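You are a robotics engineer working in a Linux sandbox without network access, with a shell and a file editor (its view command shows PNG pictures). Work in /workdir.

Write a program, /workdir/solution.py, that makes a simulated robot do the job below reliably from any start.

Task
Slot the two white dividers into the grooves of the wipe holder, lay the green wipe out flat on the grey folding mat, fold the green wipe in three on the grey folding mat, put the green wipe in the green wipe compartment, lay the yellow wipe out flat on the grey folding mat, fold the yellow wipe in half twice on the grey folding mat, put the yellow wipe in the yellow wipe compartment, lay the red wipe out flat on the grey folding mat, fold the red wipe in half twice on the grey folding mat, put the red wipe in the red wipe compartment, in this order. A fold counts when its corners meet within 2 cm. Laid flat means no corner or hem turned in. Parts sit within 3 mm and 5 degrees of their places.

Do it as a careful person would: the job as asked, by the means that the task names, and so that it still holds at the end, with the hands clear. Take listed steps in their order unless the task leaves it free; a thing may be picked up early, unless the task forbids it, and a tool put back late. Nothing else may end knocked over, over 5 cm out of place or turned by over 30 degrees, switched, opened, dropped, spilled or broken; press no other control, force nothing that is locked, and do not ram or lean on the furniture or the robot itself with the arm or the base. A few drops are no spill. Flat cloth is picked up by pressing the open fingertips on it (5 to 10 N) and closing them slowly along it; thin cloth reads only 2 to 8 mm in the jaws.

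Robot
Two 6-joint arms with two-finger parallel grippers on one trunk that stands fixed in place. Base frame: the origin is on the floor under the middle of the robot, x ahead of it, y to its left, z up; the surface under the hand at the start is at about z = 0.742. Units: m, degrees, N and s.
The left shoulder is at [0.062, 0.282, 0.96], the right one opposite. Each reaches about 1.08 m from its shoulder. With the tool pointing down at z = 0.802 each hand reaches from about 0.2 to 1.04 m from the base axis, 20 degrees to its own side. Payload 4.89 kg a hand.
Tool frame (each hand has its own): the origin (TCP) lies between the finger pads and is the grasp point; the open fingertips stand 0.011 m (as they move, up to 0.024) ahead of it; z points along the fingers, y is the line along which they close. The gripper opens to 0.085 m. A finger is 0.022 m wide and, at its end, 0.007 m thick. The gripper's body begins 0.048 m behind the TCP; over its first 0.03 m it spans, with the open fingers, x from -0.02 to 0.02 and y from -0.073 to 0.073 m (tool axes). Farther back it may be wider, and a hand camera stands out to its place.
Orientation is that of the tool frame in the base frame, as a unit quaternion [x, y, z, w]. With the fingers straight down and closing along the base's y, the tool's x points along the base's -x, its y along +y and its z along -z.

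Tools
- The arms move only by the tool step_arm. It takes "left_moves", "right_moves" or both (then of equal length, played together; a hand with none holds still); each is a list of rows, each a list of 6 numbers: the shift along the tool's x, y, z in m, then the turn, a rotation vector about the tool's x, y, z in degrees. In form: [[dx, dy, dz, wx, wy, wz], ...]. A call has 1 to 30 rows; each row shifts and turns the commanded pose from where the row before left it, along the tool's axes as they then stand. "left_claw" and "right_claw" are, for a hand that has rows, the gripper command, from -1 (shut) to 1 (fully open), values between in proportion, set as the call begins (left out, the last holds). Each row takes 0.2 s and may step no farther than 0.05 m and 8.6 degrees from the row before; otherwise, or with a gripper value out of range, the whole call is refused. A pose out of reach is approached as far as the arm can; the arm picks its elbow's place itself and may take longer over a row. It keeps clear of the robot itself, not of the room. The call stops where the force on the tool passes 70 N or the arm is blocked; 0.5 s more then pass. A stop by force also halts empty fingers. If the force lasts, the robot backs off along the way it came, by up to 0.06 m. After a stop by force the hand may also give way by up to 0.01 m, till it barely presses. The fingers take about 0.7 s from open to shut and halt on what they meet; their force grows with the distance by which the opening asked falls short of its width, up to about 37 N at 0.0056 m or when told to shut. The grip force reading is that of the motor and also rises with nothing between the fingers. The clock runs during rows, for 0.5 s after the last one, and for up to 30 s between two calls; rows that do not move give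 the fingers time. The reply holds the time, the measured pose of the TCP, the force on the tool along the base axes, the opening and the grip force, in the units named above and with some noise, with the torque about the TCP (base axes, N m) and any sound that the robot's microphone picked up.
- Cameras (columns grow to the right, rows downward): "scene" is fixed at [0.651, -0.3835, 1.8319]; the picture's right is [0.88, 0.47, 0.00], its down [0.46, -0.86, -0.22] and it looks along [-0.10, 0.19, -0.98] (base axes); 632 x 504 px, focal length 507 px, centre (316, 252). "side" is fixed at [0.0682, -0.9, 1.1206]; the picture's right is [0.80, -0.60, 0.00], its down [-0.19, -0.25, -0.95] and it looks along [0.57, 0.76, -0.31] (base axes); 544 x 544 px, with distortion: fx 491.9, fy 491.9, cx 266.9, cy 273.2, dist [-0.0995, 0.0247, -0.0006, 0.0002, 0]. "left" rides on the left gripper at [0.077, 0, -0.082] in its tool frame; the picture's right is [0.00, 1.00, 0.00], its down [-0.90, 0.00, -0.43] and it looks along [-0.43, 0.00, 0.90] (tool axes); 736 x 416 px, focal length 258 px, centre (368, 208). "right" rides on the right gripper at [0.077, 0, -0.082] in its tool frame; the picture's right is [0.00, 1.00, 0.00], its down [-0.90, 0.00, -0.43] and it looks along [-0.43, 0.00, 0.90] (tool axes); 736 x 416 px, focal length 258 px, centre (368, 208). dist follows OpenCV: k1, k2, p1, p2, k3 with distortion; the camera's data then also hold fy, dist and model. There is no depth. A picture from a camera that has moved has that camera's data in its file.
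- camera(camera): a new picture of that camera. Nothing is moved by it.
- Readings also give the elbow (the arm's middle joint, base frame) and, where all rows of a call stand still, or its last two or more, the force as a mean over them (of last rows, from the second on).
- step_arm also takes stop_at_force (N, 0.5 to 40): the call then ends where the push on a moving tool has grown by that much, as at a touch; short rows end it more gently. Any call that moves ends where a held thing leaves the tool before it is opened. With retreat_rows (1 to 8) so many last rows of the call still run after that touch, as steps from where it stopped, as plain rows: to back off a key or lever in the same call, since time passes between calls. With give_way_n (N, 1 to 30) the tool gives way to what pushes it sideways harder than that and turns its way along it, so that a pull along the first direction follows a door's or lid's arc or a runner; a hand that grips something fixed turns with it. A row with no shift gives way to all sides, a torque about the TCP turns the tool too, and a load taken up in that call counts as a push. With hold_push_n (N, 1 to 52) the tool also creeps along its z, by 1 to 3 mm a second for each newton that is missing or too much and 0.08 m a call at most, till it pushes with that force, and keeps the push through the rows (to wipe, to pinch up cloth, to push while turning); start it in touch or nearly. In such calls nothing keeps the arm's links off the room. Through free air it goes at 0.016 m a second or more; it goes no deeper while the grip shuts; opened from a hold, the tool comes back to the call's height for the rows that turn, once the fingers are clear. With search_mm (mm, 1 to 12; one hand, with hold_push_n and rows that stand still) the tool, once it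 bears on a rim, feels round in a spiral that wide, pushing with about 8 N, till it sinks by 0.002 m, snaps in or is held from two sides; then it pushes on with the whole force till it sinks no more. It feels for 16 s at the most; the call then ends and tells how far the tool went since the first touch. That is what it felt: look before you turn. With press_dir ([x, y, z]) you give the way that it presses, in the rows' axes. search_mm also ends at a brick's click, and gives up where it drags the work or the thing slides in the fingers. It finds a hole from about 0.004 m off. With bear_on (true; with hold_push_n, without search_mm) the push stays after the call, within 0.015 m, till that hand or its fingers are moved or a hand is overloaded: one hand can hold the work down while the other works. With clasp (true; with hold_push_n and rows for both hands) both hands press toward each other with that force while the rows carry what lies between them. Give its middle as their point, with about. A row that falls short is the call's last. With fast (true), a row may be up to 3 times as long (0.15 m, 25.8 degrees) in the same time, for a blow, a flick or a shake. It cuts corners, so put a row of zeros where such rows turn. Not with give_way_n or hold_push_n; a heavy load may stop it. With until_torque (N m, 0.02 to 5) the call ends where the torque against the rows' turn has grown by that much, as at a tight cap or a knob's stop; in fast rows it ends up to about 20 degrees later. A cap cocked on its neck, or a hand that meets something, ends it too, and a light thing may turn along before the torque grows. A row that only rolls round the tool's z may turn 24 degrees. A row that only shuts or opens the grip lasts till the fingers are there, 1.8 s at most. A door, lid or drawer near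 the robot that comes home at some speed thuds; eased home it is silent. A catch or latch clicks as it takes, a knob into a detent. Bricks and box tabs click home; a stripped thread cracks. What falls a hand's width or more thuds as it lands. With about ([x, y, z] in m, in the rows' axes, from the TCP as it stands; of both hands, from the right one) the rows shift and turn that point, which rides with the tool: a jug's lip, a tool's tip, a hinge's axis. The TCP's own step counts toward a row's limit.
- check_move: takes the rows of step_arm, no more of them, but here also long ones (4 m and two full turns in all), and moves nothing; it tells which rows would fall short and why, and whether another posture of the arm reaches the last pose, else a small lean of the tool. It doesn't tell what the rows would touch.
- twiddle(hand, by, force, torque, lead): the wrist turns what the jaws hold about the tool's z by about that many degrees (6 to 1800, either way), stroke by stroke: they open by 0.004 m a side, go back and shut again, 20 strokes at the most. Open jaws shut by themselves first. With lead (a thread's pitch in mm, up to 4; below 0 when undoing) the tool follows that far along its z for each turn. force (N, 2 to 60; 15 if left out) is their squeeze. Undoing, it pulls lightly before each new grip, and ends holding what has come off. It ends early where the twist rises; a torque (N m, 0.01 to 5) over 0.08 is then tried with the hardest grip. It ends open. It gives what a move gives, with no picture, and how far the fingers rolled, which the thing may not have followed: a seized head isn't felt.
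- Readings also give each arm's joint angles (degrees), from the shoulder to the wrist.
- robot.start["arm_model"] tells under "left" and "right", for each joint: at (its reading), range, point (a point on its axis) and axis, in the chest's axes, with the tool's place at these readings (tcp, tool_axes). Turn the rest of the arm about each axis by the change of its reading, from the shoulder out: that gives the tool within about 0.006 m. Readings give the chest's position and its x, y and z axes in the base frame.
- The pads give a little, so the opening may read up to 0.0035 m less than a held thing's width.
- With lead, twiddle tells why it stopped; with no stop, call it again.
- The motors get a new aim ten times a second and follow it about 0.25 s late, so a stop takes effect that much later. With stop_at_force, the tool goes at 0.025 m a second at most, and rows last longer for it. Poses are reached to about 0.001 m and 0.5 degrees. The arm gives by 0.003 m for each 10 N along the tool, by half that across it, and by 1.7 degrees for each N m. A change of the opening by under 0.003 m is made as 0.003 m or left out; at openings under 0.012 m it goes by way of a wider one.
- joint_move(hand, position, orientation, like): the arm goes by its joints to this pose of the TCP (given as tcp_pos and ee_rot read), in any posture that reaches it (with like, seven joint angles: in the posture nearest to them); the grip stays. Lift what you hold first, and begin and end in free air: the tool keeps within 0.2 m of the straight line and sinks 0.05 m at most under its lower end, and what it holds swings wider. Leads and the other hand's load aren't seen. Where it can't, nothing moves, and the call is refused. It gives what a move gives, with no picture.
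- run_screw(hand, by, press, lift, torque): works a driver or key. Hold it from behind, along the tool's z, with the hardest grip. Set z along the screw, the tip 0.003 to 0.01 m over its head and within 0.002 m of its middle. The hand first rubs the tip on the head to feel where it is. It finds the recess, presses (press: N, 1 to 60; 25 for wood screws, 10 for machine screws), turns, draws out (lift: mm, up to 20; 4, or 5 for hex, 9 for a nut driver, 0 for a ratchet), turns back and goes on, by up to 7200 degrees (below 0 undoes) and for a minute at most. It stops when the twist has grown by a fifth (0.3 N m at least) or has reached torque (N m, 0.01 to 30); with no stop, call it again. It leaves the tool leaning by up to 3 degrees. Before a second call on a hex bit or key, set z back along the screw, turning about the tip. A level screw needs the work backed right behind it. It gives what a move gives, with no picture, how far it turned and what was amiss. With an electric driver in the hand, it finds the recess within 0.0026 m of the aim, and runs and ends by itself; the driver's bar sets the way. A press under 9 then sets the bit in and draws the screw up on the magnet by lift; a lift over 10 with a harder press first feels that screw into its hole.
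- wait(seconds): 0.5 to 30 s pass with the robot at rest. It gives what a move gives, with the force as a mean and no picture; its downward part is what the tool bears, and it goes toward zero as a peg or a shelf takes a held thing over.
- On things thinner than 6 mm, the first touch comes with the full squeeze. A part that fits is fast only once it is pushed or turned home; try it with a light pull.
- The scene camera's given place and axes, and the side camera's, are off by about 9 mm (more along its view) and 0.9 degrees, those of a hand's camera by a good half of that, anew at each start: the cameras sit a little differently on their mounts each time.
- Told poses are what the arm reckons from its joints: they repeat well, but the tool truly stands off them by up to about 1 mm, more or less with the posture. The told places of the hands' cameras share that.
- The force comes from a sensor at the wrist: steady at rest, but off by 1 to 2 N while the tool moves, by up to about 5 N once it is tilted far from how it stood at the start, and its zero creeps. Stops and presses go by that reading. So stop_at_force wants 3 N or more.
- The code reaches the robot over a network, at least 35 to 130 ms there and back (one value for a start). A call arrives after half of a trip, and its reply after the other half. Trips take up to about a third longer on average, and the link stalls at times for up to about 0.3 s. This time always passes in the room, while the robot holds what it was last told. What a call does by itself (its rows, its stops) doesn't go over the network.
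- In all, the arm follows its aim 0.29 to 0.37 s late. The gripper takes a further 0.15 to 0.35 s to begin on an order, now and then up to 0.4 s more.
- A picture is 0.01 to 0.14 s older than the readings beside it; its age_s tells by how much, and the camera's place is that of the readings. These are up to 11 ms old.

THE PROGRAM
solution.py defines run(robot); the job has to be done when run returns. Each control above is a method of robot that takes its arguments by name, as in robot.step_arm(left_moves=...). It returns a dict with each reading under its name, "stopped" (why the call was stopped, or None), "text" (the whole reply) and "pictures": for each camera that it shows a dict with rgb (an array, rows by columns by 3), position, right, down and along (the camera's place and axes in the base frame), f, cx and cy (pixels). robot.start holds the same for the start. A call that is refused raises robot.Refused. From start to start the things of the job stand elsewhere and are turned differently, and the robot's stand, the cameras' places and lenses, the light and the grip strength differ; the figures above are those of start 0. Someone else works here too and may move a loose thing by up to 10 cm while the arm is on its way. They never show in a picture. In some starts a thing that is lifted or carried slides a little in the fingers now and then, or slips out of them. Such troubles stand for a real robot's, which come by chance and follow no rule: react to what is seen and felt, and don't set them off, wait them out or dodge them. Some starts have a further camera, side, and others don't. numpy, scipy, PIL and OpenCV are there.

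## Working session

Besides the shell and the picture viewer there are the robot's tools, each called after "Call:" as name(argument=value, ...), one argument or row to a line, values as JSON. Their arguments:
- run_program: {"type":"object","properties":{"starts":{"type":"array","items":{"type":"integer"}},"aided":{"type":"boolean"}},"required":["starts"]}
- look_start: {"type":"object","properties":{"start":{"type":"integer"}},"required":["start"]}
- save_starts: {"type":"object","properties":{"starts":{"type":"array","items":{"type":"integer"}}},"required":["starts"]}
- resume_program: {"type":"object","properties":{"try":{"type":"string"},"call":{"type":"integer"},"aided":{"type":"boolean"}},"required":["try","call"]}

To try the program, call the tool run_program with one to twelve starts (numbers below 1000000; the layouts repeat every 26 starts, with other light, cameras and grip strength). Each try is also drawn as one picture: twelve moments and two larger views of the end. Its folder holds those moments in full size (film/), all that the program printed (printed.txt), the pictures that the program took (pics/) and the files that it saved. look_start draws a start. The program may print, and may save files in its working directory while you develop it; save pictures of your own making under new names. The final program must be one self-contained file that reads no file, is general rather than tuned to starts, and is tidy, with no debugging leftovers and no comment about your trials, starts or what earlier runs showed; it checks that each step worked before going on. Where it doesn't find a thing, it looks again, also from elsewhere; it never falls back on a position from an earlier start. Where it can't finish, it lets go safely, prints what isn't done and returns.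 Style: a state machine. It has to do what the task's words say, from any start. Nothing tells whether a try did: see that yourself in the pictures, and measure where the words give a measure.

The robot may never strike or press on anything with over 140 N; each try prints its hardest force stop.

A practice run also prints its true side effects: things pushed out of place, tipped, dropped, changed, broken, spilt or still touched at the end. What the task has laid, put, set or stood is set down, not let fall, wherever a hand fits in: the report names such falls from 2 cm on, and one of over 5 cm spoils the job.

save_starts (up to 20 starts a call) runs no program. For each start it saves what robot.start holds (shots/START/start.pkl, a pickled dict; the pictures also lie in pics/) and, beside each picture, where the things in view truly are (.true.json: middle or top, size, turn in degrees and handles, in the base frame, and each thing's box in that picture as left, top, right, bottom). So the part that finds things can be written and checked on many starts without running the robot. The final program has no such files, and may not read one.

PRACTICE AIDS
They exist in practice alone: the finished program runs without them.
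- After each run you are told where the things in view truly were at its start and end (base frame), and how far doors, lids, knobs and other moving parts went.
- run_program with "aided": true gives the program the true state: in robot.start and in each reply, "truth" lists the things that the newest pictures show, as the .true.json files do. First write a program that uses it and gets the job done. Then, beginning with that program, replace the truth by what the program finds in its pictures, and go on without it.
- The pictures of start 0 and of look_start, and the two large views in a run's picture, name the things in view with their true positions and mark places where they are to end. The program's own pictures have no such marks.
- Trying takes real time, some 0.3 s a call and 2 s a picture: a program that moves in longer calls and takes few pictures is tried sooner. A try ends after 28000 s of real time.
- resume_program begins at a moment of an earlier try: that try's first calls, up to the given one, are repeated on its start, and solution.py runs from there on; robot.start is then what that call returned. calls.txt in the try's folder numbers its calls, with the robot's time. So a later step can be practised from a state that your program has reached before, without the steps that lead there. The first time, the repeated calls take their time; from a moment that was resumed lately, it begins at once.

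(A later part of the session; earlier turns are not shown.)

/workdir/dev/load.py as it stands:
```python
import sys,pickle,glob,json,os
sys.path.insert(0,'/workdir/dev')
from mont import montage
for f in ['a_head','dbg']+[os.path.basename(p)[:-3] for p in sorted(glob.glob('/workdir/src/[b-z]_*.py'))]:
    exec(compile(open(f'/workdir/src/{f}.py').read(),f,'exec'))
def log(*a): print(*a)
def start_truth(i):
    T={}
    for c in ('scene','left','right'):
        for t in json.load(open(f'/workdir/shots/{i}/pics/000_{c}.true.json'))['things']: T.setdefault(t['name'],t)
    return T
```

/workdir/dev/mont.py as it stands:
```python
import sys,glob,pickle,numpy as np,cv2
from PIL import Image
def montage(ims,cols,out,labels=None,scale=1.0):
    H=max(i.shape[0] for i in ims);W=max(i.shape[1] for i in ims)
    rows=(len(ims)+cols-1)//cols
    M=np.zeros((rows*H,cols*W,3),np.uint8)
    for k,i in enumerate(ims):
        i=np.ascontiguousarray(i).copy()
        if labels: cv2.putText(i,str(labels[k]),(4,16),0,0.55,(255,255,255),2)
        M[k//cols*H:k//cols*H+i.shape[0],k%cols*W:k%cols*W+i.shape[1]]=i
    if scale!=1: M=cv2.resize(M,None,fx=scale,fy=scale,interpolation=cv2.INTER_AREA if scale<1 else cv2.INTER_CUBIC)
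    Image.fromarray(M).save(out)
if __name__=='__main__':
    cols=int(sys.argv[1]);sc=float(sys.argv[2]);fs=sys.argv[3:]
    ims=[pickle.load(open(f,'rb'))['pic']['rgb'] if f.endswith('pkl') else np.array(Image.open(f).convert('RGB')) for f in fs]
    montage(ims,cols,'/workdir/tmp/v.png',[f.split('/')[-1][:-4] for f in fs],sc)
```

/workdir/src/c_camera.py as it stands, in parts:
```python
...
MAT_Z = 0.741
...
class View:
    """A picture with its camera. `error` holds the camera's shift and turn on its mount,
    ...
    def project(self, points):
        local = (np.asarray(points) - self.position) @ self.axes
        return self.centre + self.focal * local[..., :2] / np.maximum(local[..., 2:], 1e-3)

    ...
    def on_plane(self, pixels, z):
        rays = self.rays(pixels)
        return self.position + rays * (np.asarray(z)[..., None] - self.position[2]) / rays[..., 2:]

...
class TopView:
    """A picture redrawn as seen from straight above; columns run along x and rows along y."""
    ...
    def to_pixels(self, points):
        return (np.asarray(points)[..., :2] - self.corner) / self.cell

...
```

```bash
cd /workdir && for k in 1 9; do echo == $k; cut -c1-230 runs/007_start$k/log.txt | sed -n '11,200p' | grep -v "^.\{8\}look" ; done
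```

```text
== 1
[   22] survey Frame(origin=array([ 0.5724, -0.3734]), turn=np.float64(-0.10421352146268587)) Frame(origin=array([ 0.5382, -0.0046]), turn=np.float64(-0.09735165793555683)) {'left': [4.1, 2.4, 3.5, 2.3, -12.4, 3.1, -1.5], 'right':
[   26]   t=14.6 (3.3s, real 3.2) r [0.7728, -0.359, 0.9886] e1 F[-0.2, 0.2, -0.7] o0.0851 l [0.4794, 0.4149, 1.0504] e1 F[-0.6, -0.1, -0.6] o0.0851 {'fast': True}  
[   27] dividers [Frame(origin=array([ 0.8002, -0.3658]), turn=89.2747565164611), Frame(origin=array([ 0.7444, -0.3658]), turn=90.70729550697484)]
[   29]   t=16.5 (1.9s, real 1.7) r [0.7442, -0.3432, 0.9329] e1 F[0.1, -0.3, 0.1] o0.0851 {'fast': True}  
[   30] trace_divider Frame(origin=array([ 0.7504, -0.3658]), turn=np.float64(89.84362204951677)) [False  True] 0.16505032786850754
[   31]   t=18.1 (1.6s, real 1.3) r [0.8009, -0.3436, 0.9327] e1 F[0.1, 0.2, -0.4] o0.0851 {'fast': True}  
[   32] trace_divider Frame(origin=array([ 0.7948, -0.3658]), turn=np.float64(90.00913059514683)) [False  True] 0.16493330410463458
[   34]   t=21.1 (3.0s, real 2.8) r [0.4816, -0.4244, 1.0505] e2 F[-0.2, 0.4, 0.0] o0.0851 l [0.4797, 0.4158, 1.0505] e1 F[0.3, -0.7, -0.5] o0.0851 {'fast': True}  
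[   36] dividers [Frame(origin=array([ 0.8013, -0.3629]), turn=89.34148964738016), Frame(origin=array([ 0.7515, -0.362 ]), turn=90.0)]
[   39]   t=23.9 (2.8s, real 3.2) r [0.7518, -0.3392, 0.9334] e1 F[-0.1, 0.1, -0.2] o0.0851 {'fast': True}  
[   40] trace_divider Frame(origin=array([ 0.7508, -0.362 ]), turn=np.float64(89.91086900343745)) [False  True] 0.16488229612351613
[   43]   t=26.3 (2.4s, real 2.5) r [0.8006, -0.3407, 0.9333] e1 F[-0.4, 0.0, -0.6] o0.0851 {'fast': True}  
[   44] trace_divider Frame(origin=array([ 0.7946, -0.3628]), turn=np.float64(90.05784280050322)) [False  True] 0.16504532957038393
[   46]   t=28.3 (2.0s, real 2.0) r [0.6715, -0.1095, 0.9895] e1 F[0.0, -0.1, -0.3] o0.0851 l [0.4798, 0.4157, 1.0504] e1 F[0.5, -0.6, -0.6] o0.0851 {'fast': True}  
[   48] dividers []
[   51]   t=31.0 (2.7s, real 2.8) r [0.5722, -0.4594, 0.9907] e2 F[-0.1, 0.2, -0.1] o0.0851 l [0.4799, 0.4155, 1.0504] e0 F[0.5, -0.6, -0.3] o0.0851 {'fast': True}  
[   52] dividers [Frame(origin=array([ 0.8052, -0.3761]), turn=82.5930932568251), Frame(origin=array([ 0.7544, -0.3882]), turn=87.17289858115478)]
[   54]   t=33.3 (2.3s, real 2.0) r [0.7565, -0.3662, 0.9318] e2 F[0.5, -0.1, -0.2] o0.0851 {'fast': True}  
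[   55] trace_divider Frame(origin=array([ 0.7507, -0.3881]), turn=np.float64(89.89172496587251)) [False False] 0.15122467810336124
[   58]   t=35.6 (2.3s, real 2.5) r [0.8074, -0.3546, 0.9353] e2 F[0.0, -0.7, -0.1] o0.0851 {'fast': True}  
[   59] FAILED no standing divider was found
[   62]   t=38.5 (2.9s, real 3.2) l [0.4795, 0.4147, 1.0503] e1 F[1.0, 0.4, -0.2] o0.0851 r [0.4805, -0.4251, 1.0486] e2 F[-0.1, -0.4, 0.4] o0.0851 {'fast': True}  
[   65]   t=40.6 (2.1s, real 2.9) l [0.8511, 0.1033, 0.9895] e1 F[0.5, -0.3, -0.5] o0.0851 {'fast': True}  
[   68]   t=43.3 (2.7s, real 2.5) l [0.7546, 0.0552, 0.8153] e1 F[-0.2, -0.7, -1.1] o0.0401 {'fast': True}  
[   70]   t=44.4 (1.1s, real 2.1) l [0.7545, 0.0551, 0.7729] e2 F[0.9, 0.0, 2.3] o0.0401   
[   75]   t=45.5 (1.1s, real 4.3) l [0.7547, 0.0549, 0.772] e1 F[0.8, -1.9, 5.0] o0.0401 {'hold_push_n': 7.0}  
[   87]   t=47.9 (2.4s, real 12.2) l [0.7553, 0.055, 0.768] e3 F[-1.2, 0.1, 6.7] o0.0015 {'hold_push_n': 7.0}  
[  119]   t=52.8 (4.9s, real 31.8) l [0.3273, -0.1358, 1.1423] e3 F[1.1, -0.4, -0.6] o0.0015   
[  121] TRUTH hang green open 0.11 top 1.121 sides [0.112, 0.255, 0.167, 0.152] [[-0.212, -0.171, 0.041], [-0.219, -0.078, 0.103], [-0.274, -0.134, 0.346], [-0.221, -0.175, 0.193]]
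[  148]   t=57.2 (4.4s, real 27.8) l [0.6476, 0.1441, 0.7728] e1 F[-1.7, -1.9, 1.8] o0.0015   
[  153]   t=58.5 (1.3s, real 4.1) l [0.6477, 0.1445, 0.7722] e1 F[0.3, -0.9, -1.6] o0.0276   
[  156]   t=59.8 (1.3s, real 3.2) l [0.6626, 0.1581, 0.862] e1 F[0.4, -0.5, -0.8] o0.0276   
[  158]   t=61.6 (1.8s, real 1.8) l [0.5251, -0.0043, 1.1285] e1 F[0.6, -1.4, 0.3] o0.0851 r [0.4803, -0.4249, 1.0504] e1 F[0.1, -0.2, -0.4] o0.0851 {'fast': True}  
[  159] TRUTH lay0 green open 0.46 top 0.779 sides [0.067, 0.276, 0.162, 0.2] [[-0.092, -0.099, 0.002], [-0.091, -0.032, 0.003], [0.067, 0.194, 0.001], [-0.064, 0.099, 0.002]]
[  159] area 0.03557273180048348 [(array([-0.0129, -0.1204]), 109, array([0.294, 0.082]), -0.0), (array([0.1281, 0.1448]), 110, array([0.076, 0.288]), 0.0), (array([0.0672, 0.1959]), 91, array([0.092, 0.08 ]), 0.005), (array([-0.0
[  159] far pair
[  159] pinch [0.0787 0.1649] [-0.0401 -0.1015]
[  162]   t=65.1 (3.5s, real 3.1) l [0.6185, 0.1633, 0.8144] e1 F[-0.1, -0.3, -0.3] o0.0283 r [0.4963, -0.1084, 0.8141] e1 F[0.4, 0.4, 0.0] o0.0289 {'fast': True}  
[  164]   t=66.2 (1.1s, real 2.6) l [0.6174, 0.162, 0.771] e0 F[0.0, 0.1, 0.6] o0.0283 r [0.4971, -0.1078, 0.7713] e0 F[0.3, 0.3, 0.3] o0.0289   
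[  168]   t=67.4 (1.2s, real 3.6) l [0.6175, 0.1619, 0.7675] e3 F[0.1, 0.2, 1.7] o0.0283 r [0.4975, -0.1077, 0.7676] e3 F[-0.3, 0.0, 3.8] o0.0289 {'hold_push_n': 7.0}  
[  196]   t=73.3 (5.9s, real 28.3) l [0.6166, 0.1627, 0.7693] e2 F[-3.2, 2.4, 7.4] o0.0029 r [0.4975, -0.1077, 0.7679] e1 F[-0.1, -0.3, 5.5] o0.0 {'hold_push_n': 7.0}  
[  203]   t=74.5 (1.2s, real 6.2) l [0.6169, 0.1614, 0.8412] e24 F[-0.7, -0.3, -1.5] o0.0021 r [0.4972, -0.1079, 0.8404] e25 F[0.5, 0.5, -0.4] o0.0  stopped in row 3 (right hand): the held thing left the tool; the commanded pose i
[  203] FAILED the wipe is not in the fingers
[  208]   t=75.8 (1.3s, real 5.8) l [0.6173, 0.1624, 0.7691] e13 F[-1.6, 1.6, 6.8] o0.0025 r [0.4975, -0.1083, 0.7678] e12 F[0.3, 0.5, 1.4] o0.0  stopped in row 2 (right hand): the force on the tool passed its limit at 70 N (the r
[  217]   t=78.5 (2.7s, real 8.6) l [0.6171, 0.1624, 0.77] e1 F[0.1, -0.3, -0.7] o0.0279 r [0.4979, -0.1085, 0.7673] e1 F[1.7, -0.9, 2.9] o0.0279   ['stops so far: 1, the hardest at 70 N']
[  220]   t=79.9 (1.4s, real 3.4) l [0.6164, 0.1615, 0.8576] e2 F[0.3, -0.2, -1.8] o0.0279 r [0.4973, -0.1086, 0.8567] e1 F[0.8, -0.2, 0.0] o0.0279   ['stops so far: 1, the hardest at 70 N']
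[  222]   t=82.0 (2.1s, real 1.9) l [0.5257, -0.005, 1.1286] e1 F[-0.2, -0.1, -1.1] o0.0851 r [0.4794, -0.4254, 1.0488] e2 F[0.0, 1.0, -1.0] o0.0847 {'fast': True}  ['stops so far: 1, the hardest at 70 N']
[  223] TRUTH lay1 green open 0.45 top 0.776 sides [0.094, 0.25, 0.128, 0.23] [[-0.087, -0.096, 0.002], [-0.087, -0.002, 0.004], [0.07, 0.192, 0.001], [-0.042, 0.13, 0.001]]
[  223] area 0.03448837962273892 [(array([-0.0058, -0.1123]), 115, array([0.262, 0.083]), -0.0), (array([0.1311, 0.151 ]), 103, array([0.071, 0.27 ]), 0.003), (array([0.0741, 0.1927]), 83, array([0.067, 0.069]), 0.002), (array([-0
[  223] corners
[  223] pinch [-0.0349  0.1135] [-0.0747 -0.0837]
[  227]   t=86.1 (4.1s, real 3.7) l [0.5049, 0.114, 0.8146] e1 F[0.3, 0.6, -0.9] o0.0283 r [0.4642, -0.0933, 0.8147] e2 F[0.4, -0.3, -0.2] o0.0276 {'fast': True}  ['stops so far: 1, the hardest at 70 N']
[  229]   t=87.2 (1.1s, real 1.8) l [0.5045, 0.1144, 0.7707] e1 F[0.4, -0.2, -1.0] o0.0283 r [0.4621, -0.093, 0.7701] e1 F[1.0, 0.1, -0.1] o0.0276   ['stops so far: 1, the hardest at 70 N']
[  231]   t=88.3 (1.1s, real 2.6) l [0.505, 0.1139, 0.7679] e3 F[-0.5, 2.0, 5.3] o0.0283 r [0.4625, -0.093, 0.7683] e2 F[-0.2, -0.2, 6.9] o0.0276 {'hold_push_n': 7.0}  ['stops so far: 1, the hardest at 70 N']
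[  237]   t=90.1 (1.8s, real 5.7) l [0.5058, 0.1128, 0.7681] e2 F[0.9, 1.3, 9.6] o0.0015 r [0.4619, -0.0934, 0.7705] e4 F[-1.3, -2.2, 8.5] o0.0025 {'hold_push_n': 7.0}  ['stops so far: 1, the hardest at 70 N']
[  242]   t=91.5 (1.4s, real 5.2) l [0.5049, 0.1126, 0.8624] e2 F[0.8, -0.6, -1.3] o0.0015 r [0.4618, -0.0924, 0.8646] e1 F[0.8, 0.4, -0.4] o0.0021   ['stops so far: 1, the hardest at 70 N']
[  254]   t=94.4 (2.9s, real 11.9) l [0.3236, 0.1007, 1.065] e1 F[1.1, -0.6, -1.2] o0.0015 r [0.3235, -0.109, 1.0653] e1 F[0.8, -0.2, 0.0] o0.0021   ['stops so far: 1, the hardest at 70 N']
[  255] TRUTH hang green open 0.17 top 1.049 sides [0.258, 0.259, 0.252, 0.216] [[-0.215, -0.105, 0.301], [-0.238, -0.111, 0.044], [-0.255, 0.147, 0.052], [-0.215, 0.111, 0.298]]
[  263]   t=96.5 (2.1s, real 7.7) l [0.3239, 0.1231, 1.065] e58 F[0.3, -3.4, -1.7] o0.0015 r [0.3234, -0.1315, 1.0653] e58 F[0.9, 3.0, -0.2] o0.0021 {'stop_at_force': 3} stopped in row 4 (right hand): the force on the tool changed
[  263] width 0.23810503917193163
[  264] TRUTH taut green open 0.08 top 1.049 sides [0.259, 0.268, 0.249, 0.262] [[-0.215, -0.128, 0.301], [-0.225, -0.114, 0.043], [-0.226, 0.154, 0.049], [-0.214, 0.134, 0.297]]
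[  280]   t=100.9 (4.4s, real 15.8) l [0.6524, 0.1177, 0.7709] e2 F[-2.2, -2.4, 1.2] o0.0021 r [0.6531, -0.1279, 0.7741] e4 F[-3.3, 1.6, 4.8] o0.0021   ['stops so far: 1, the hardest at 70 N']
[  287]   t=103.8 (2.9s, real 7.3) l [0.6524, 0.118, 0.7698] e1 F[0.3, -1.0, -0.3] o0.0276 r [0.653, -0.1279, 0.7758] e2 F[0.3, 0.0, -0.7] o0.0279   ['stops so far: 1, the hardest at 70 N']
[  290]   t=105.1 (1.3s, real 2.7) l [0.673, 0.1178, 0.8598] e1 F[0.0, -0.5, -1.5] o0.0279 r [0.6735, -0.1279, 0.8621] e4 F[0.8, 0.3, -0.8] o0.0279   ['stops so far: 1, the hardest at 70 N']
[  291]   t=107.2 (2.1s, real 1.4) l [0.526, -0.0051, 1.1293] e1 F[0.4, -0.2, -0.8] o0.0851 r [0.4796, -0.4248, 1.05] e0 F[-0.1, -0.2, 0.1] o0.0847 {'fast': True}  ['stops so far: 1, the hardest at 70 N']
[  292] TRUTH lay2 green open 0.95 top 0.756 sides [0.264, 0.276, 0.242, 0.261] [[0.127, -0.131, 0.012], [-0.137, -0.122, 0.004], [-0.132, 0.154, 0.001], [0.108, 0.129, 0.013]]
[  292] area 0.0754811916526693 [(array([ 0.1287, -0.1344]), 97, array([0.253, 0.268]), -0.0), (array([0.1124, 0.1469]), 112, array([0.246, 0.055]), 0.003), (array([-0.1326,  0.1552]), 90, array([0.281, 0.251]), 0.002), (array([-0
[  292] corners
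[  292] pinch [-0.1235 -0.115 ] [ 0.1131 -0.1229]
[  295]   t=111.2 (4.0s, real 2.9) l [0.4124, -0.12, 0.8147] e0 F[0.7, 0.5, 0.1] o0.0276 r [0.651, -0.1274, 0.8148] e0 F[0.3, 0.8, -0.3] o0.0276 {'fast': True}  ['stops so far: 1, the hardest at 70 N']
[  298]   t=113.1 (1.9s, real 3.0) l [0.4124, -0.1199, 0.7712] e0 F[0.4, -0.7, -0.2] o0.0276 r [0.6514, -0.1273, 0.7713] e0 F[0.0, -0.1, -0.2] o0.0276   ['stops so far: 1, the hardest at 70 N']
[  300]   t=114.3 (1.2s, real 2.2) l [0.4123, -0.1203, 0.7674] e4 F[0.6, -1.1, 3.2] o0.0276 r [0.6515, -0.1274, 0.7678] e3 F[-1.5, -1.0, 5.3] o0.0276 {'hold_push_n': 7.0}  ['stops so far: 1, the hardest at 70 N']
[  305]   t=116.2 (1.9s, real 4.8) l [0.4137, -0.1198, 0.7684] e2 F[0.5, 0.1, 6.7] o0.0047 r [0.6519, -0.1259, 0.7682] e2 F[-0.2, 1.4, 6.4] o0.0 {'hold_push_n': 7.0}  ['stops so far: 1, the hardest at 70 N']
[  308]   t=117.3 (1.1s, real 2.7) l [0.413, -0.1198, 0.8478] e17 F[0.4, -0.8, -2.1] o0.0015 r [0.6512, -0.1274, 0.8475] e18 F[0.2, -0.4, -0.5] o0.0  stopped in row 3 (right hand): the held thing left the tool; the commanded pose 
[  308] FAILED the wipe is not in the fingers
[  311]   t=118.4 (1.1s, real 2.9) l [0.4127, -0.1202, 0.7688] e6 F[-1.7, 3.5, 18.3] o0.0015 r [0.6513, -0.127, 0.7674] e5 F[-1.2, 0.6, 8.4] o0.0   ['stops so far: 1, the hardest at 70 N']
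[  317]   t=121.0 (2.6s, real 6.2) l [0.4127, -0.1204, 0.7696] e1 F[0.5, -1.6, -0.4] o0.0276 r [0.6512, -0.127, 0.7677] e0 F[0.2, 0.3, 0.3] o0.0279   ['stops so far: 1, the hardest at 70 N']
[  319]   t=122.3 (1.3s, real 2.5) l [0.4124, -0.1198, 0.8526] e6 F[0.5, -0.9, -1.5] o0.0276 r [0.6505, -0.127, 0.8529] e5 F[0.1, 0.0, -0.7] o0.0279   ['stops so far: 1, the hardest at 70 N']
[  322]   t=125.2 (2.9s, real 2.7) l [0.5264, -0.0045, 1.1299] e1 F[0.6, -1.2, -0.2] o0.0851 r [0.4798, -0.4252, 1.0498] e1 F[0.3, 0.3, -0.9] o0.0851 {'fast': True}  ['stops so far: 1, the hardest at 70 N']
[  323] TRUTH end green open 0.96 top 0.763 sides [0.254, 0.248, 0.257, 0.263] [[0.119, -0.153, 0.002], [-0.133, -0.125, 0.014], [-0.153, 0.122, 0.001], [0.103, 0.109, 0.013]]
== 9
[   21] survey Frame(origin=array([ 0.6723, -0.3222]), turn=np.float64(-0.17766522798415715)) Frame(origin=array([0.6381, 0.0459]), turn=np.float64(-0.11666667138990804)) {'left': [1.0, -0.6, -1.4, 4.7, -2.3, 11.3, -0.7], 'right':
[   25]   t=13.9 (3.4s, real 3.5) r [0.8714, -0.3079, 0.9878] e2 F[0.5, -0.2, -0.5] o0.0853 l [0.4793, 0.4652, 1.0502] e1 F[0.8, -0.4, -0.5] o0.0853 {'fast': True}  
[   27] dividers [Frame(origin=array([ 0.9015, -0.314 ]), turn=90.0), Frame(origin=array([ 0.8487, -0.3139]), turn=88.0250616054683)]
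[   29]   t=16.2 (2.3s, real 1.9) r [0.8496, -0.2917, 0.9331] e0 F[0.6, -0.2, 0.3] o0.0853 {'fast': True}  
[   29] trace_divider Frame(origin=array([ 0.8508, -0.314 ]), turn=np.float64(89.87358965148623)) [ True  True] 0.16539336206050273
[   29] located Frame(origin=array([ 0.8508, -0.3141]), turn=np.float64(89.87358965148623)) [{'name': 'white divider', 'centre': [0.851, -0.315, 0.78], 'size': [0.164, 0.004, 0.056], 'yaw': -90.0, 'tilt': 0, 'foot_top_z': [0.752, 
[   29] reach 0.11998134976634955 0.1129486340252216
[   32]   t=18.6 (2.4s, real 2.2) r [0.8517, -0.3143, 0.8492] e1 F[-0.1, 0.5, 0.2] o0.0256 {'fast': True}  
[   34]   t=21.2 (2.6s, real 2.8) r [0.8513, -0.3139, 0.8041] e1 F[0.3, 0.8, 1.0] o0.0256 {'stop_at_force': 8}  
[   36]   t=22.6 (1.4s, real 2.0) r [0.8513, -0.3139, 0.8042] e1 F[0.0, 0.9, 0.7] o0.004   
[   39]   t=24.0 (1.4s, real 2.5) r [0.8512, -0.3139, 0.8466] e1 F[0.4, 0.4, -1.1] o0.004   
[   44]   t=26.8 (2.8s, real 4.4) r [0.6737, -0.2356, 0.8382] e1 F[0.4, 0.0, -0.1] o0.004   
[   50]   t=29.6 (2.8s, real 4.2) r [0.6731, -0.2365, 0.8007] e9 F[0.1, 0.7, 0.8] o0.004 {'stop_at_force': 8} stopped in row 1 (right hand): the force on the tool changed by as much as was asked; the commanded pose now l 
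[   53]   t=31.2 (1.6s, real 3.0) r [0.6733, -0.2364, 0.8005] e0 F[-3.9, -0.2, 24.0] o0.004 {'hold_push_n': 25}  
[   56]   t=33.4 (2.2s, real 3.0) r [0.6733, -0.2364, 0.8007] e6 F[-0.3, 0.5, 0.1] o0.026   
[   58]   t=34.6 (1.2s, real 1.9) r [0.6718, -0.2364, 0.8449] e11 F[0.0, 0.7, 0.3] o0.026   
[   60]   t=36.6 (2.0s, real 2.0) r [0.6731, -0.2143, 0.9254] e1 F[0.1, 0.4, 0.1] o0.0853 {'fast': True}  
[   61] trace_divider Frame(origin=array([ 0.6735, -0.2362]), turn=np.float64(89.5521545278808)) [ True  True] 0.16572475292505226
[   61] seated Frame(origin=array([ 0.6735, -0.2366]), turn=np.float64(89.5521545278808)) Frame(origin=array([ 0.6726, -0.2362]), turn=np.float64(89.82233477201584)) [{'name': 'white divider', 'centre': [0.673, -0.238, 0.772], 'si
[   62]   t=38.5 (1.9s, real 1.8) r [0.872, -0.3087, 0.9883] e1 F[-0.4, 0.9, 0.5] o0.0853 l [0.4793, 0.465, 1.0503] e1 F[0.3, 0.2, -0.4] o0.0853 {'fast': True}  
[   64] dividers [Frame(origin=array([ 0.9015, -0.314 ]), turn=90.0)]
[   67]   t=40.6 (2.1s, real 2.3) r [0.9019, -0.2922, 0.9324] e1 F[0.5, 0.0, 0.5] o0.0853 {'fast': True}  
[   68] trace_divider Frame(origin=array([ 0.8949, -0.314 ]), turn=np.float64(89.8767079782907)) [ True  True] 0.16530150528745532
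[   68] located Frame(origin=array([ 0.895 , -0.3142]), turn=np.float64(89.8767079782907)) [{'name': 'white divider', 'centre': [0.673, -0.238, 0.772], 'size': [0.164, 0.004, 0.056], 'yaw': -90.0, 'tilt': 0, 'foot_top_z': [0.744, 
[   68] reach 0.07592742757644144 0.06931175324081318
[   70]   t=43.0 (2.4s, real 2.6) r [0.8954, -0.3147, 0.8493] e1 F[0.3, 0.5, -0.3] o0.0264 {'fast': True}  
[   73]   t=45.6 (2.6s, real 3.2) r [0.8951, -0.3142, 0.8032] e1 F[0.4, -0.5, -0.4] o0.0264 {'stop_at_force': 8}  
[   76]   t=47.2 (1.6s, real 2.3) r [0.8951, -0.3142, 0.8032] e1 F[0.3, -0.5, -0.5] o0.004   
[   78]   t=48.6 (1.4s, real 2.1) r [0.8953, -0.314, 0.8455] e1 F[0.5, 0.7, 0.1] o0.0   
[   78] FAILED the divider did not come up with the hand
[   81]   t=50.8 (2.2s, real 2.9) l [0.479, 0.4653, 1.0504] e1 F[0.1, 1.0, -1.0] o0.0853 r [0.4807, -0.3734, 1.0514] e2 F[0.3, 0.2, 0.0] o0.0853 {'fast': True}  
[   84]   t=53.3 (2.5s, real 3.3) l [0.9505, 0.0975, 0.9874] e1 F[-0.5, -0.8, 0.1] o0.0853 {'fast': True}  
[   88]   t=55.7 (2.4s, real 2.6) l [0.924, 0.1744, 0.8156] e1 F[0.8, 0.0, -0.7] o0.04 {'fast': True}  
[   92]   t=56.9 (1.2s, real 4.3) l [0.9237, 0.175, 0.7704] e1 F[1.0, -0.3, 0.4] o0.04   
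[   97]   t=58.2 (1.3s, real 5.1) l [0.9239, 0.1748, 0.7667] e4 F[-0.4, 0.1, 2.9] o0.04 {'hold_push_n': 7.0}  
[  105]   t=60.2 (2.0s, real 8.2) l [0.9244, 0.1747, 0.7684] e2 F[0.4, 0.1, 6.2] o0.0027 {'hold_push_n': 7.0}  
[  128]   t=65.4 (5.2s, real 22.8) l [0.4291, -0.0838, 1.1441] e2 F[0.5, -0.1, -0.9] o0.0027   
[  130] TRUTH hang green open 0.16 top 1.148 sides [0.156, 0.21, 0.116, 0.168] [[-0.218, -0.158, 0.248], [-0.229, -0.123, 0.4], [-0.217, -0.115, 0.19], [-0.149, -0.131, 0.097]]
[  149]   t=70.0 (4.6s, real 19.2) l [0.7481, 0.1967, 0.7744] e2 F[0.2, -0.2, 0.4] o0.0027   
[  154]   t=71.4 (1.4s, real 5.0) l [0.7481, 0.1966, 0.7739] e1 F[0.1, 0.3, 0.3] o0.0276   
[  158]   t=72.8 (1.4s, real 4.2) l [0.7626, 0.21, 0.8633] e1 F[0.7, 0.4, -0.9] o0.0276   
[  161]   t=74.6 (1.8s, real 2.5) l [0.6274, 0.0441, 1.1298] e3 F[0.8, 0.1, -0.5] o0.0853 r [0.4802, -0.3743, 1.0497] e0 F[0.3, 0.5, -0.7] o0.0853 {'fast': True}  
[  162] TRUTH lay0 green open 0.43 top 0.778 sides [0.156, 0.248, 0.107, 0.218] [[-0.018, 0.135, 0.003], [0.131, 0.178, 0.024], [-0.061, 0.022, 0.001], [-0.035, -0.082, 0.001]]
[  162] area 0.03497195467275164 [(array([ 0.0425, -0.1007]), 108, array([0.187, 0.082]), 0.003), (array([0.1634, 0.1941]), 49, array([0.144, 0.244]), 0.018), (array([-0.0166,  0.1386]), 97, array([0.071, 0.144]), 0.004), (array([
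[  162] corners
[  162] pinch [-0.0072  0.1216] [-0.0253 -0.0663]
[  165]   t=78.1 (3.5s, real 2.9) l [0.6306, 0.1745, 0.8137] e1 F[1.4, 1.4, 0.0] o0.0276 r [0.6129, -0.0265, 0.8137] e1 F[-0.5, 0.2, 1.0] o0.0284 {'fast': True}  
[  167]   t=79.3 (1.2s, real 2.6) l [0.6316, 0.173, 0.7709] e1 F[1.3, 1.3, 0.0] o0.0276 r [0.6137, -0.0268, 0.7698] e2 F[-0.7, 0.0, 0.0] o0.0284   
[  172]   t=80.7 (1.4s, real 4.5) l [0.6324, 0.1725, 0.7682] e2 F[0.8, 2.5, 5.0] o0.0276 r [0.6143, -0.0266, 0.7681] e2 F[-0.4, -3.2, 8.0] o0.0288 {'hold_push_n': 7.0}  
[  179]   t=82.5 (1.8s, real 6.9) l [0.6316, 0.1723, 0.769] e2 F[0.5, 1.1, 7.0] o0.0016 r [0.6152, -0.0255, 0.7687] e2 F[2.2, -1.4, 7.4] o0.0016 {'hold_push_n': 7.0}  
[  186]   t=83.9 (1.4s, real 6.8) l [0.631, 0.172, 0.8629] e2 F[1.1, 1.1, -0.2] o0.0016 r [0.6136, -0.0257, 0.8628] e2 F[-0.8, 0.4, -1.0] o0.0016   
[  197]   t=86.7 (2.8s, real 11.8) l [0.4239, 0.1462, 1.0642] e1 F[1.4, 0.9, 0.0] o0.0016 r [0.4225, -0.0526, 1.0638] e1 F[-0.8, -0.4, 0.0] o0.0016   
[  199] TRUTH hang green open 0.15 top 1.049 sides [0.257, 0.263, 0.249, 0.22] [[-0.214, 0.111, 0.294], [-0.193, 0.116, 0.038], [-0.196, -0.147, 0.053], [-0.215, -0.109, 0.298]]
[  206]   t=89.1 (2.4s, real 7.3) l [0.4239, 0.1714, 1.0644] e61 F[1.2, -1.6, -0.4] o0.0016 r [0.4222, -0.0786, 1.0644] e61 F[-0.6, 2.1, 0.2] o0.0016 {'stop_at_force': 3} stopped in row 4 (left hand): the force on the tool changed
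[  206] width 0.23152203557812995
[  207] TRUTH taut green open 0.08 top 1.049 sides [0.258, 0.275, 0.249, 0.271] [[-0.214, 0.136, 0.294], [-0.209, 0.127, 0.036], [-0.201, -0.148, 0.05], [-0.216, -0.135, 0.298]]
[  222]   t=93.6 (4.5s, real 14.9) l [0.7542, 0.1649, 0.7715] e1 F[0.5, -0.9, 0.2] o0.0016 r [0.7533, -0.074, 0.7707] e1 F[-1.8, 1.2, 0.4] o0.0016   
[  226]   t=95.2 (1.6s, real 3.6) l [0.7542, 0.165, 0.7716] e0 F[0.6, 0.4, 0.0] o0.0276 r [0.7532, -0.0739, 0.7707] e0 F[-0.5, 0.1, 0.2] o0.0276   
[  229]   t=96.8 (1.6s, real 2.8) l [0.7743, 0.1651, 0.862] e1 F[0.1, 0.3, 0.0] o0.0276 r [0.7731, -0.0735, 0.8605] e1 F[-0.3, 0.2, 0.3] o0.0276   
[  231]   t=98.9 (2.1s, real 2.0) l [0.625, 0.0469, 1.1292] e1 F[-0.4, 0.0, -0.8] o0.0853 r [0.4782, -0.3719, 1.0502] e3 F[0.1, 0.2, 0.4] o0.0853 {'fast': True}  
[  231] TRUTH lay1 green open 0.98 top 0.757 sides [0.267, 0.279, 0.255, 0.27] [[0.121, 0.139, 0.003], [-0.146, 0.126, 0.001], [-0.134, -0.153, 0.001], [0.12, -0.131, 0.016]]
[  232] area 0.07677475860706885 [(array([ 0.1319, -0.1359]), 100, array([0.275, 0.268]), 0.005), (array([0.1271, 0.1445]), 87, array([0.275, 0.279]), 0.006), (array([-0.147 ,  0.1291]), 93, array([0.283, 0.273]), 0.003), (array([
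[  232] corners
[  232] pinch [-0.1211 -0.1414] [ 0.1153 -0.1259]
[  234]   t=103.1 (4.2s, real 2.8) l [0.7566, -0.0819, 0.8163] e3 F[0.8, 0.3, 0.0] o0.0281 r [0.5138, -0.0947, 0.8164] e2 F[0.3, -0.1, -0.2] o0.0281 {'fast': True}  
[  236]   t=104.2 (1.1s, real 1.6) l [0.756, -0.0793, 0.77] e1 F[1.3, 0.4, 0.0] o0.0281 r [0.5157, -0.0953, 0.7707] e1 F[0.1, -0.2, 0.3] o0.0281   
[  238]   t=105.5 (1.3s, real 2.3) l [0.7555, -0.0793, 0.7679] e3 F[0.1, 0.4, 6.0] o0.0281 r [0.5156, -0.0955, 0.7674] e4 F[0.0, -0.3, 2.7] o0.0281 {'hold_push_n': 7.0}  
[  242]   t=107.2 (1.7s, real 3.9) l [0.7559, -0.0782, 0.7678] e1 F[1.4, 3.1, 7.1] o0.0 r [0.5161, -0.0947, 0.77] e3 F[1.3, 3.1, 6.9] o0.002 {'hold_push_n': 7.0}  
[  245]   t=108.6 (1.4s, real 3.1) l [0.7555, -0.0797, 0.863] e2 F[0.5, 0.0, -0.7] o0.0 r [0.5158, -0.0953, 0.8635] e2 F[-0.4, 0.7, -0.2] o0.002   
[  245] FAILED the wipe is not in the fingers
[  248]   t=109.8 (1.2s, real 2.9) l [0.7552, -0.0798, 0.7788] e1 F[0.8, 0.7, -0.2] o0.0 r [0.5159, -0.095, 0.7799] e1 F[-1.6, -0.6, 2.6] o0.002   
[  251]   t=111.2 (1.4s, real 2.5) l [0.7551, -0.0797, 0.7785] e1 F[0.7, 0.9, -0.1] o0.0281 r [0.5156, -0.0951, 0.7789] e1 F[-0.4, 0.2, 0.1] o0.0281   
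[  253]   t=112.7 (1.5s, real 2.1) l [0.756, -0.0799, 0.8687] e1 F[1.1, 0.3, -0.2] o0.0281 r [0.5156, -0.0953, 0.8686] e1 F[0.0, -0.4, 0.5] o0.0281   
[  255]   t=115.5 (2.8s, real 1.8) l [0.6275, 0.0457, 1.1305] e2 F[0.7, -0.3, -0.6] o0.0853 r [0.4807, -0.3741, 1.0511] e1 F[0.1, 0.0, 0.8] o0.0853 {'fast': True}  
[  256] TRUTH lay2 green open 0.88 top 0.768 sides [0.273, 0.222, 0.231, 0.255] [[0.103, 0.12, 0.004], [-0.166, 0.076, 0.001], [-0.148, -0.145, 0.001], [0.083, -0.134, 0.01]]
[  256] area 0.06941400675398933 [(array([ 0.095 , -0.1563]), 121, array([0.048, 0.224]), 0.003), (array([0.1097, 0.1243]), 86, array([0.281, 0.259]), 0.005), (array([-0.1682,  0.0784]), 91, array([0.208, 0.279]), 0.003), (array([
[  256] corners
[  256] pinch [-0.1558  0.0635] [-0.1368 -0.1355]
[  258]   t=119.1 (3.6s, real 2.1) l [0.4813, 0.1151, 0.815] e1 F[0.9, 0.3, 0.3] o0.0284 r [0.5009, -0.0943, 0.8149] e1 F[-0.2, 0.2, 0.1] o0.0284 {'fast': True}  
[  259]   t=120.2 (1.1s, real 1.4) l [0.4818, 0.1153, 0.7705] e1 F[1.1, 0.7, 0.9] o0.0284 r [0.5002, -0.094, 0.771] e2 F[-0.6, -0.2, 1.2] o0.0284   
[  262]   t=121.6 (1.4s, real 2.7) l [0.4815, 0.1145, 0.7682] e2 F[0.8, 1.2, 1.8] o0.0284 r [0.5009, -0.0936, 0.7701] e1 F[-0.7, 0.9, 4.9] o0.0284 {'hold_push_n': 7.0}  
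[  267]   t=123.6 (2.0s, real 5.4) l [0.481, 0.1143, 0.7693] e2 F[0.4, 1.3, 6.3] o0.0048 r [0.501, -0.0934, 0.7698] e1 F[-0.4, 0.3, 6.8] o0.0084 {'hold_push_n': 7.0}  
[  271]   t=125.0 (1.4s, real 4.0) l [0.4815, 0.1141, 0.8637] e1 F[0.5, 0.4, -1.3] o0.0016 r [0.4996, -0.0935, 0.8638] e2 F[-0.7, -0.6, 0.5] o0.0068   
[  278]   t=127.9 (2.9s, real 6.6) l [0.424, 0.1505, 1.0631] e1 F[1.1, 0.4, -0.4] o0.0016 r [0.423, -0.058, 1.0643] e0 F[-0.2, -0.2, 0.0] o0.0064   
[  279] TRUTH hang green open 0.19 top 1.046 sides [0.246, 0.225, 0.223, 0.252] [[-0.256, 0.128, 0.05], [-0.214, 0.108, 0.292], [-0.215, -0.117, 0.296], [-0.222, -0.121, 0.073]]
[  284]   t=130.1 (2.2s, real 5.1) l [0.4239, 0.1715, 1.0635] e60 F[0.9, -0.1, -0.7] o0.0016 r [0.4226, -0.0803, 1.064] e59 F[0.0, 0.3, 0.0] o0.0064 {'stop_at_force': 3} stopped in row 4 (right hand): the force on the tool changed
[  284] width 0.23514317027448073
[  285] TRUTH taut green open 0.08 top 1.047 sides [0.245, 0.264, 0.221, 0.257] [[-0.216, 0.138, 0.047], [-0.214, 0.129, 0.292], [-0.216, -0.135, 0.293], [-0.202, -0.117, 0.073]]
[  297]   t=134.7 (4.6s, real 11.6) l [0.7524, 0.1634, 0.7761] e6 F[-7.4, 0.1, 11.2] o0.002 r [0.7549, -0.0749, 0.7733] e3 F[-1.0, -0.5, 1.0] o0.0064   
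[  303]   t=137.6 (2.9s, real 6.0) l [0.7522, 0.1632, 0.7774] e1 F[0.2, 0.2, 0.4] o0.0276 r [0.7551, -0.0749, 0.7732] e0 F[-0.9, -0.5, 1.2] o0.0284   
[  305]   t=139.0 (1.4s, real 2.5) l [0.7728, 0.1633, 0.8612] e6 F[0.3, -0.1, -0.3] o0.0276 r [0.7751, -0.0749, 0.8625] e1 F[-0.2, -0.2, 0.4] o0.0284   
[  307]   t=141.1 (2.1s, real 1.5) l [0.6253, 0.0447, 1.1285] e1 F[1.0, -0.6, -0.4] o0.0853 r [0.4799, -0.373, 1.0502] e1 F[-0.4, 0.5, -0.2] o0.0853 {'fast': True}  
[  308] TRUTH end green open 0.95 top 0.76 sides [0.252, 0.255, 0.258, 0.275] [[-0.133, 0.134, 0.001], [0.118, 0.121, 0.019], [0.127, -0.134, 0.017], [-0.13, -0.141, 0.001]]
```

```bash
cd /workdir && python3 dev/mont.py 3 0.8 runs/007_start1/look008* runs/007_start1/look009* runs/007_start0/look010* runs/007_start0/look011* runs/007_start0/look012* runs/007_start0/look009*; ls runs/007_start1 runs/007_start9
```

```text
runs/007_start1:
calls.txt
film
film.png
log.txt
look001_scene.pkl
look002_left.pkl
look003_right.pkl
look004_left.pkl
look005_right.pkl
look006_left.pkl
look007_right.pkl
look008_right.pkl
look009_right.pkl
look010_right.pkl
look011_scene.pkl
look012_right.pkl
look013_right.pkl
look014_right.pkl
look015_right.pkl
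look016_right.pkl
look017_right.pkl
look018_left.pkl
look019_scene.pkl
look020_left.pkl
look021_left.pkl
look022_scene.pkl
look023_scene.pkl
look024_left.pkl
look025_left.pkl
pics
printed.txt
solution.py

runs/007_start9:
calls.txt
film
film.png
log.txt
look001_scene.pkl
look002_left.pkl
look003_right.pkl
look004_left.pkl
look005_right.pkl
look006_left.pkl
look007_right.pkl
look008_right.pkl
look009_right.pkl
look010_right.pkl
look011_right.pkl
look012_right.pkl
look013_right.pkl
look014_right.pkl
look015_left.pkl
look016_scene.pkl
look017_left.pkl
look018_scene.pkl
look019_scene.pkl
look020_left.pkl
look021_left.pkl
look022_scene.pkl
look023_scene.pkl
look024_left.pkl
pics
printed.txt
solution.py
```

View /workdir/tmp/v.png

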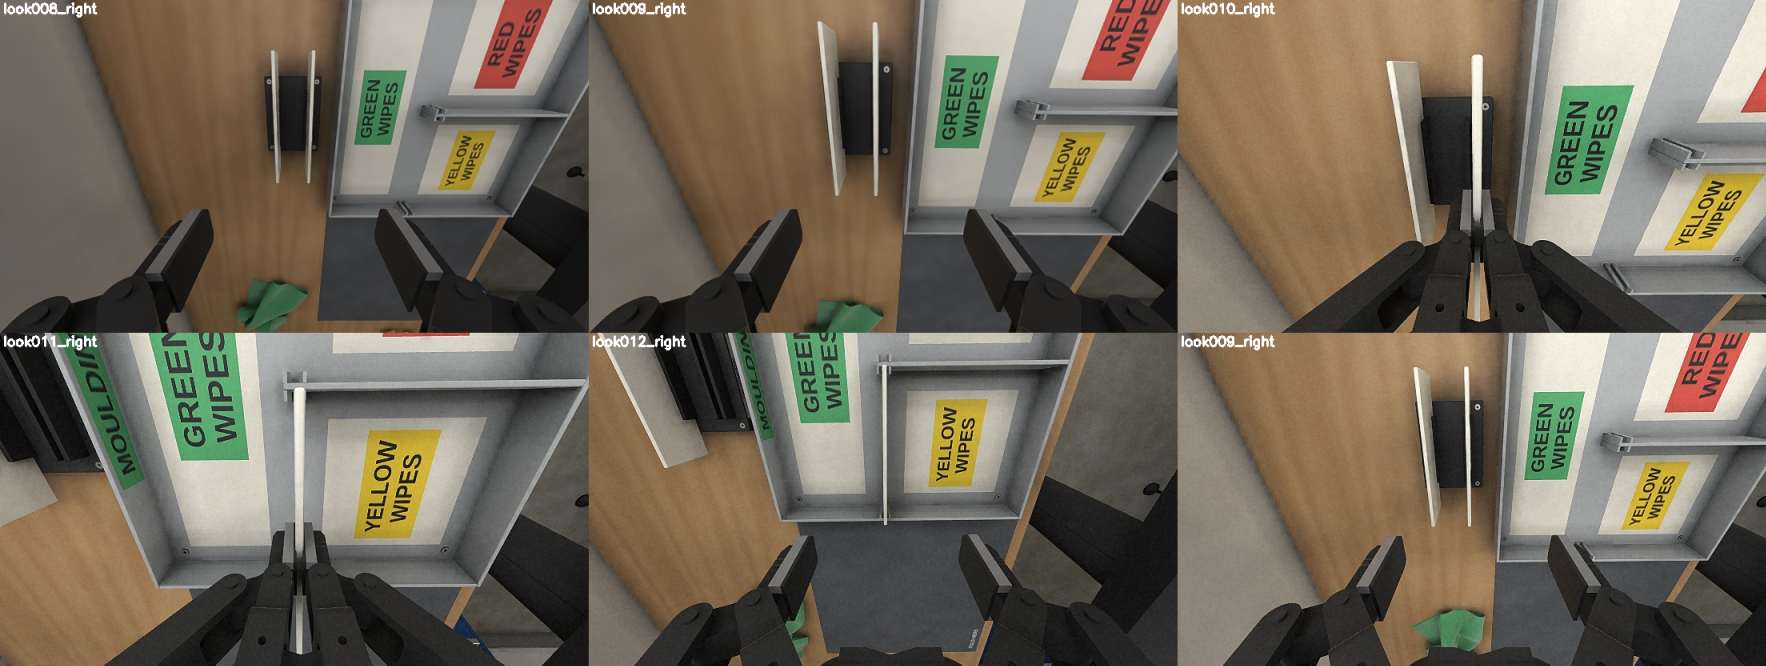

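```bash
cd /workdir && cat > dev/tops.py <<'E'
exec(open('/workdir/dev/load.py').read())
def load_view(f):
    d=pickle.load(open(f,'rb')); pic=dict(d['pic']); pic['rgb']=np.asarray(pic['rgb'],np.float32)*d['gains'].astype(np.float32)
    return View(d['name'],pic,d['error']),d
def top_img(f,half=0.24,cell=0.001,off=(0,0),truth=True):
    v,d=load_view(f); t=TopView(v,d['mat'][0]+np.array(off),half,cell=cell)
    im=np.clip(t.rgb*1.2,0,255).astype(np.uint8).copy()
    if truth:
        for n,w in d['truth'].items():
            if n.endswith('wipe'):
                for k,c in enumerate(w['own_corners']):
                    p=t.to_pixels(v.on_plane(v.project(np.array(c)),MAT_Z)); cv2.circle(im,(int(p[0]),int(p[1])),2,(255,255,255),-1)
    return np.ascontiguousarray(im.transpose(1,0,2)[::-1,::-1])   # x up, y left
if __name__=='__main__':
    cols=int(sys.argv[1]); sc=float(sys.argv[2]); fs=sys.argv[3:]
    montage([top_img(f) for f in fs],cols,'/workdir/tmp/v.png',[f.split('/')[-2].split('_')[1][5:]+':'+f.split('/')[-1][4:-4] for f in fs],sc)
E
python3 dev/tops.py 4 0.9 runs/007_start1/look02{0,1,4,5}* runs/007_start9/look0{17,20,21,24}* runs/007_start0/look02{0,1,4,5}*
```

```text
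(no output)
```

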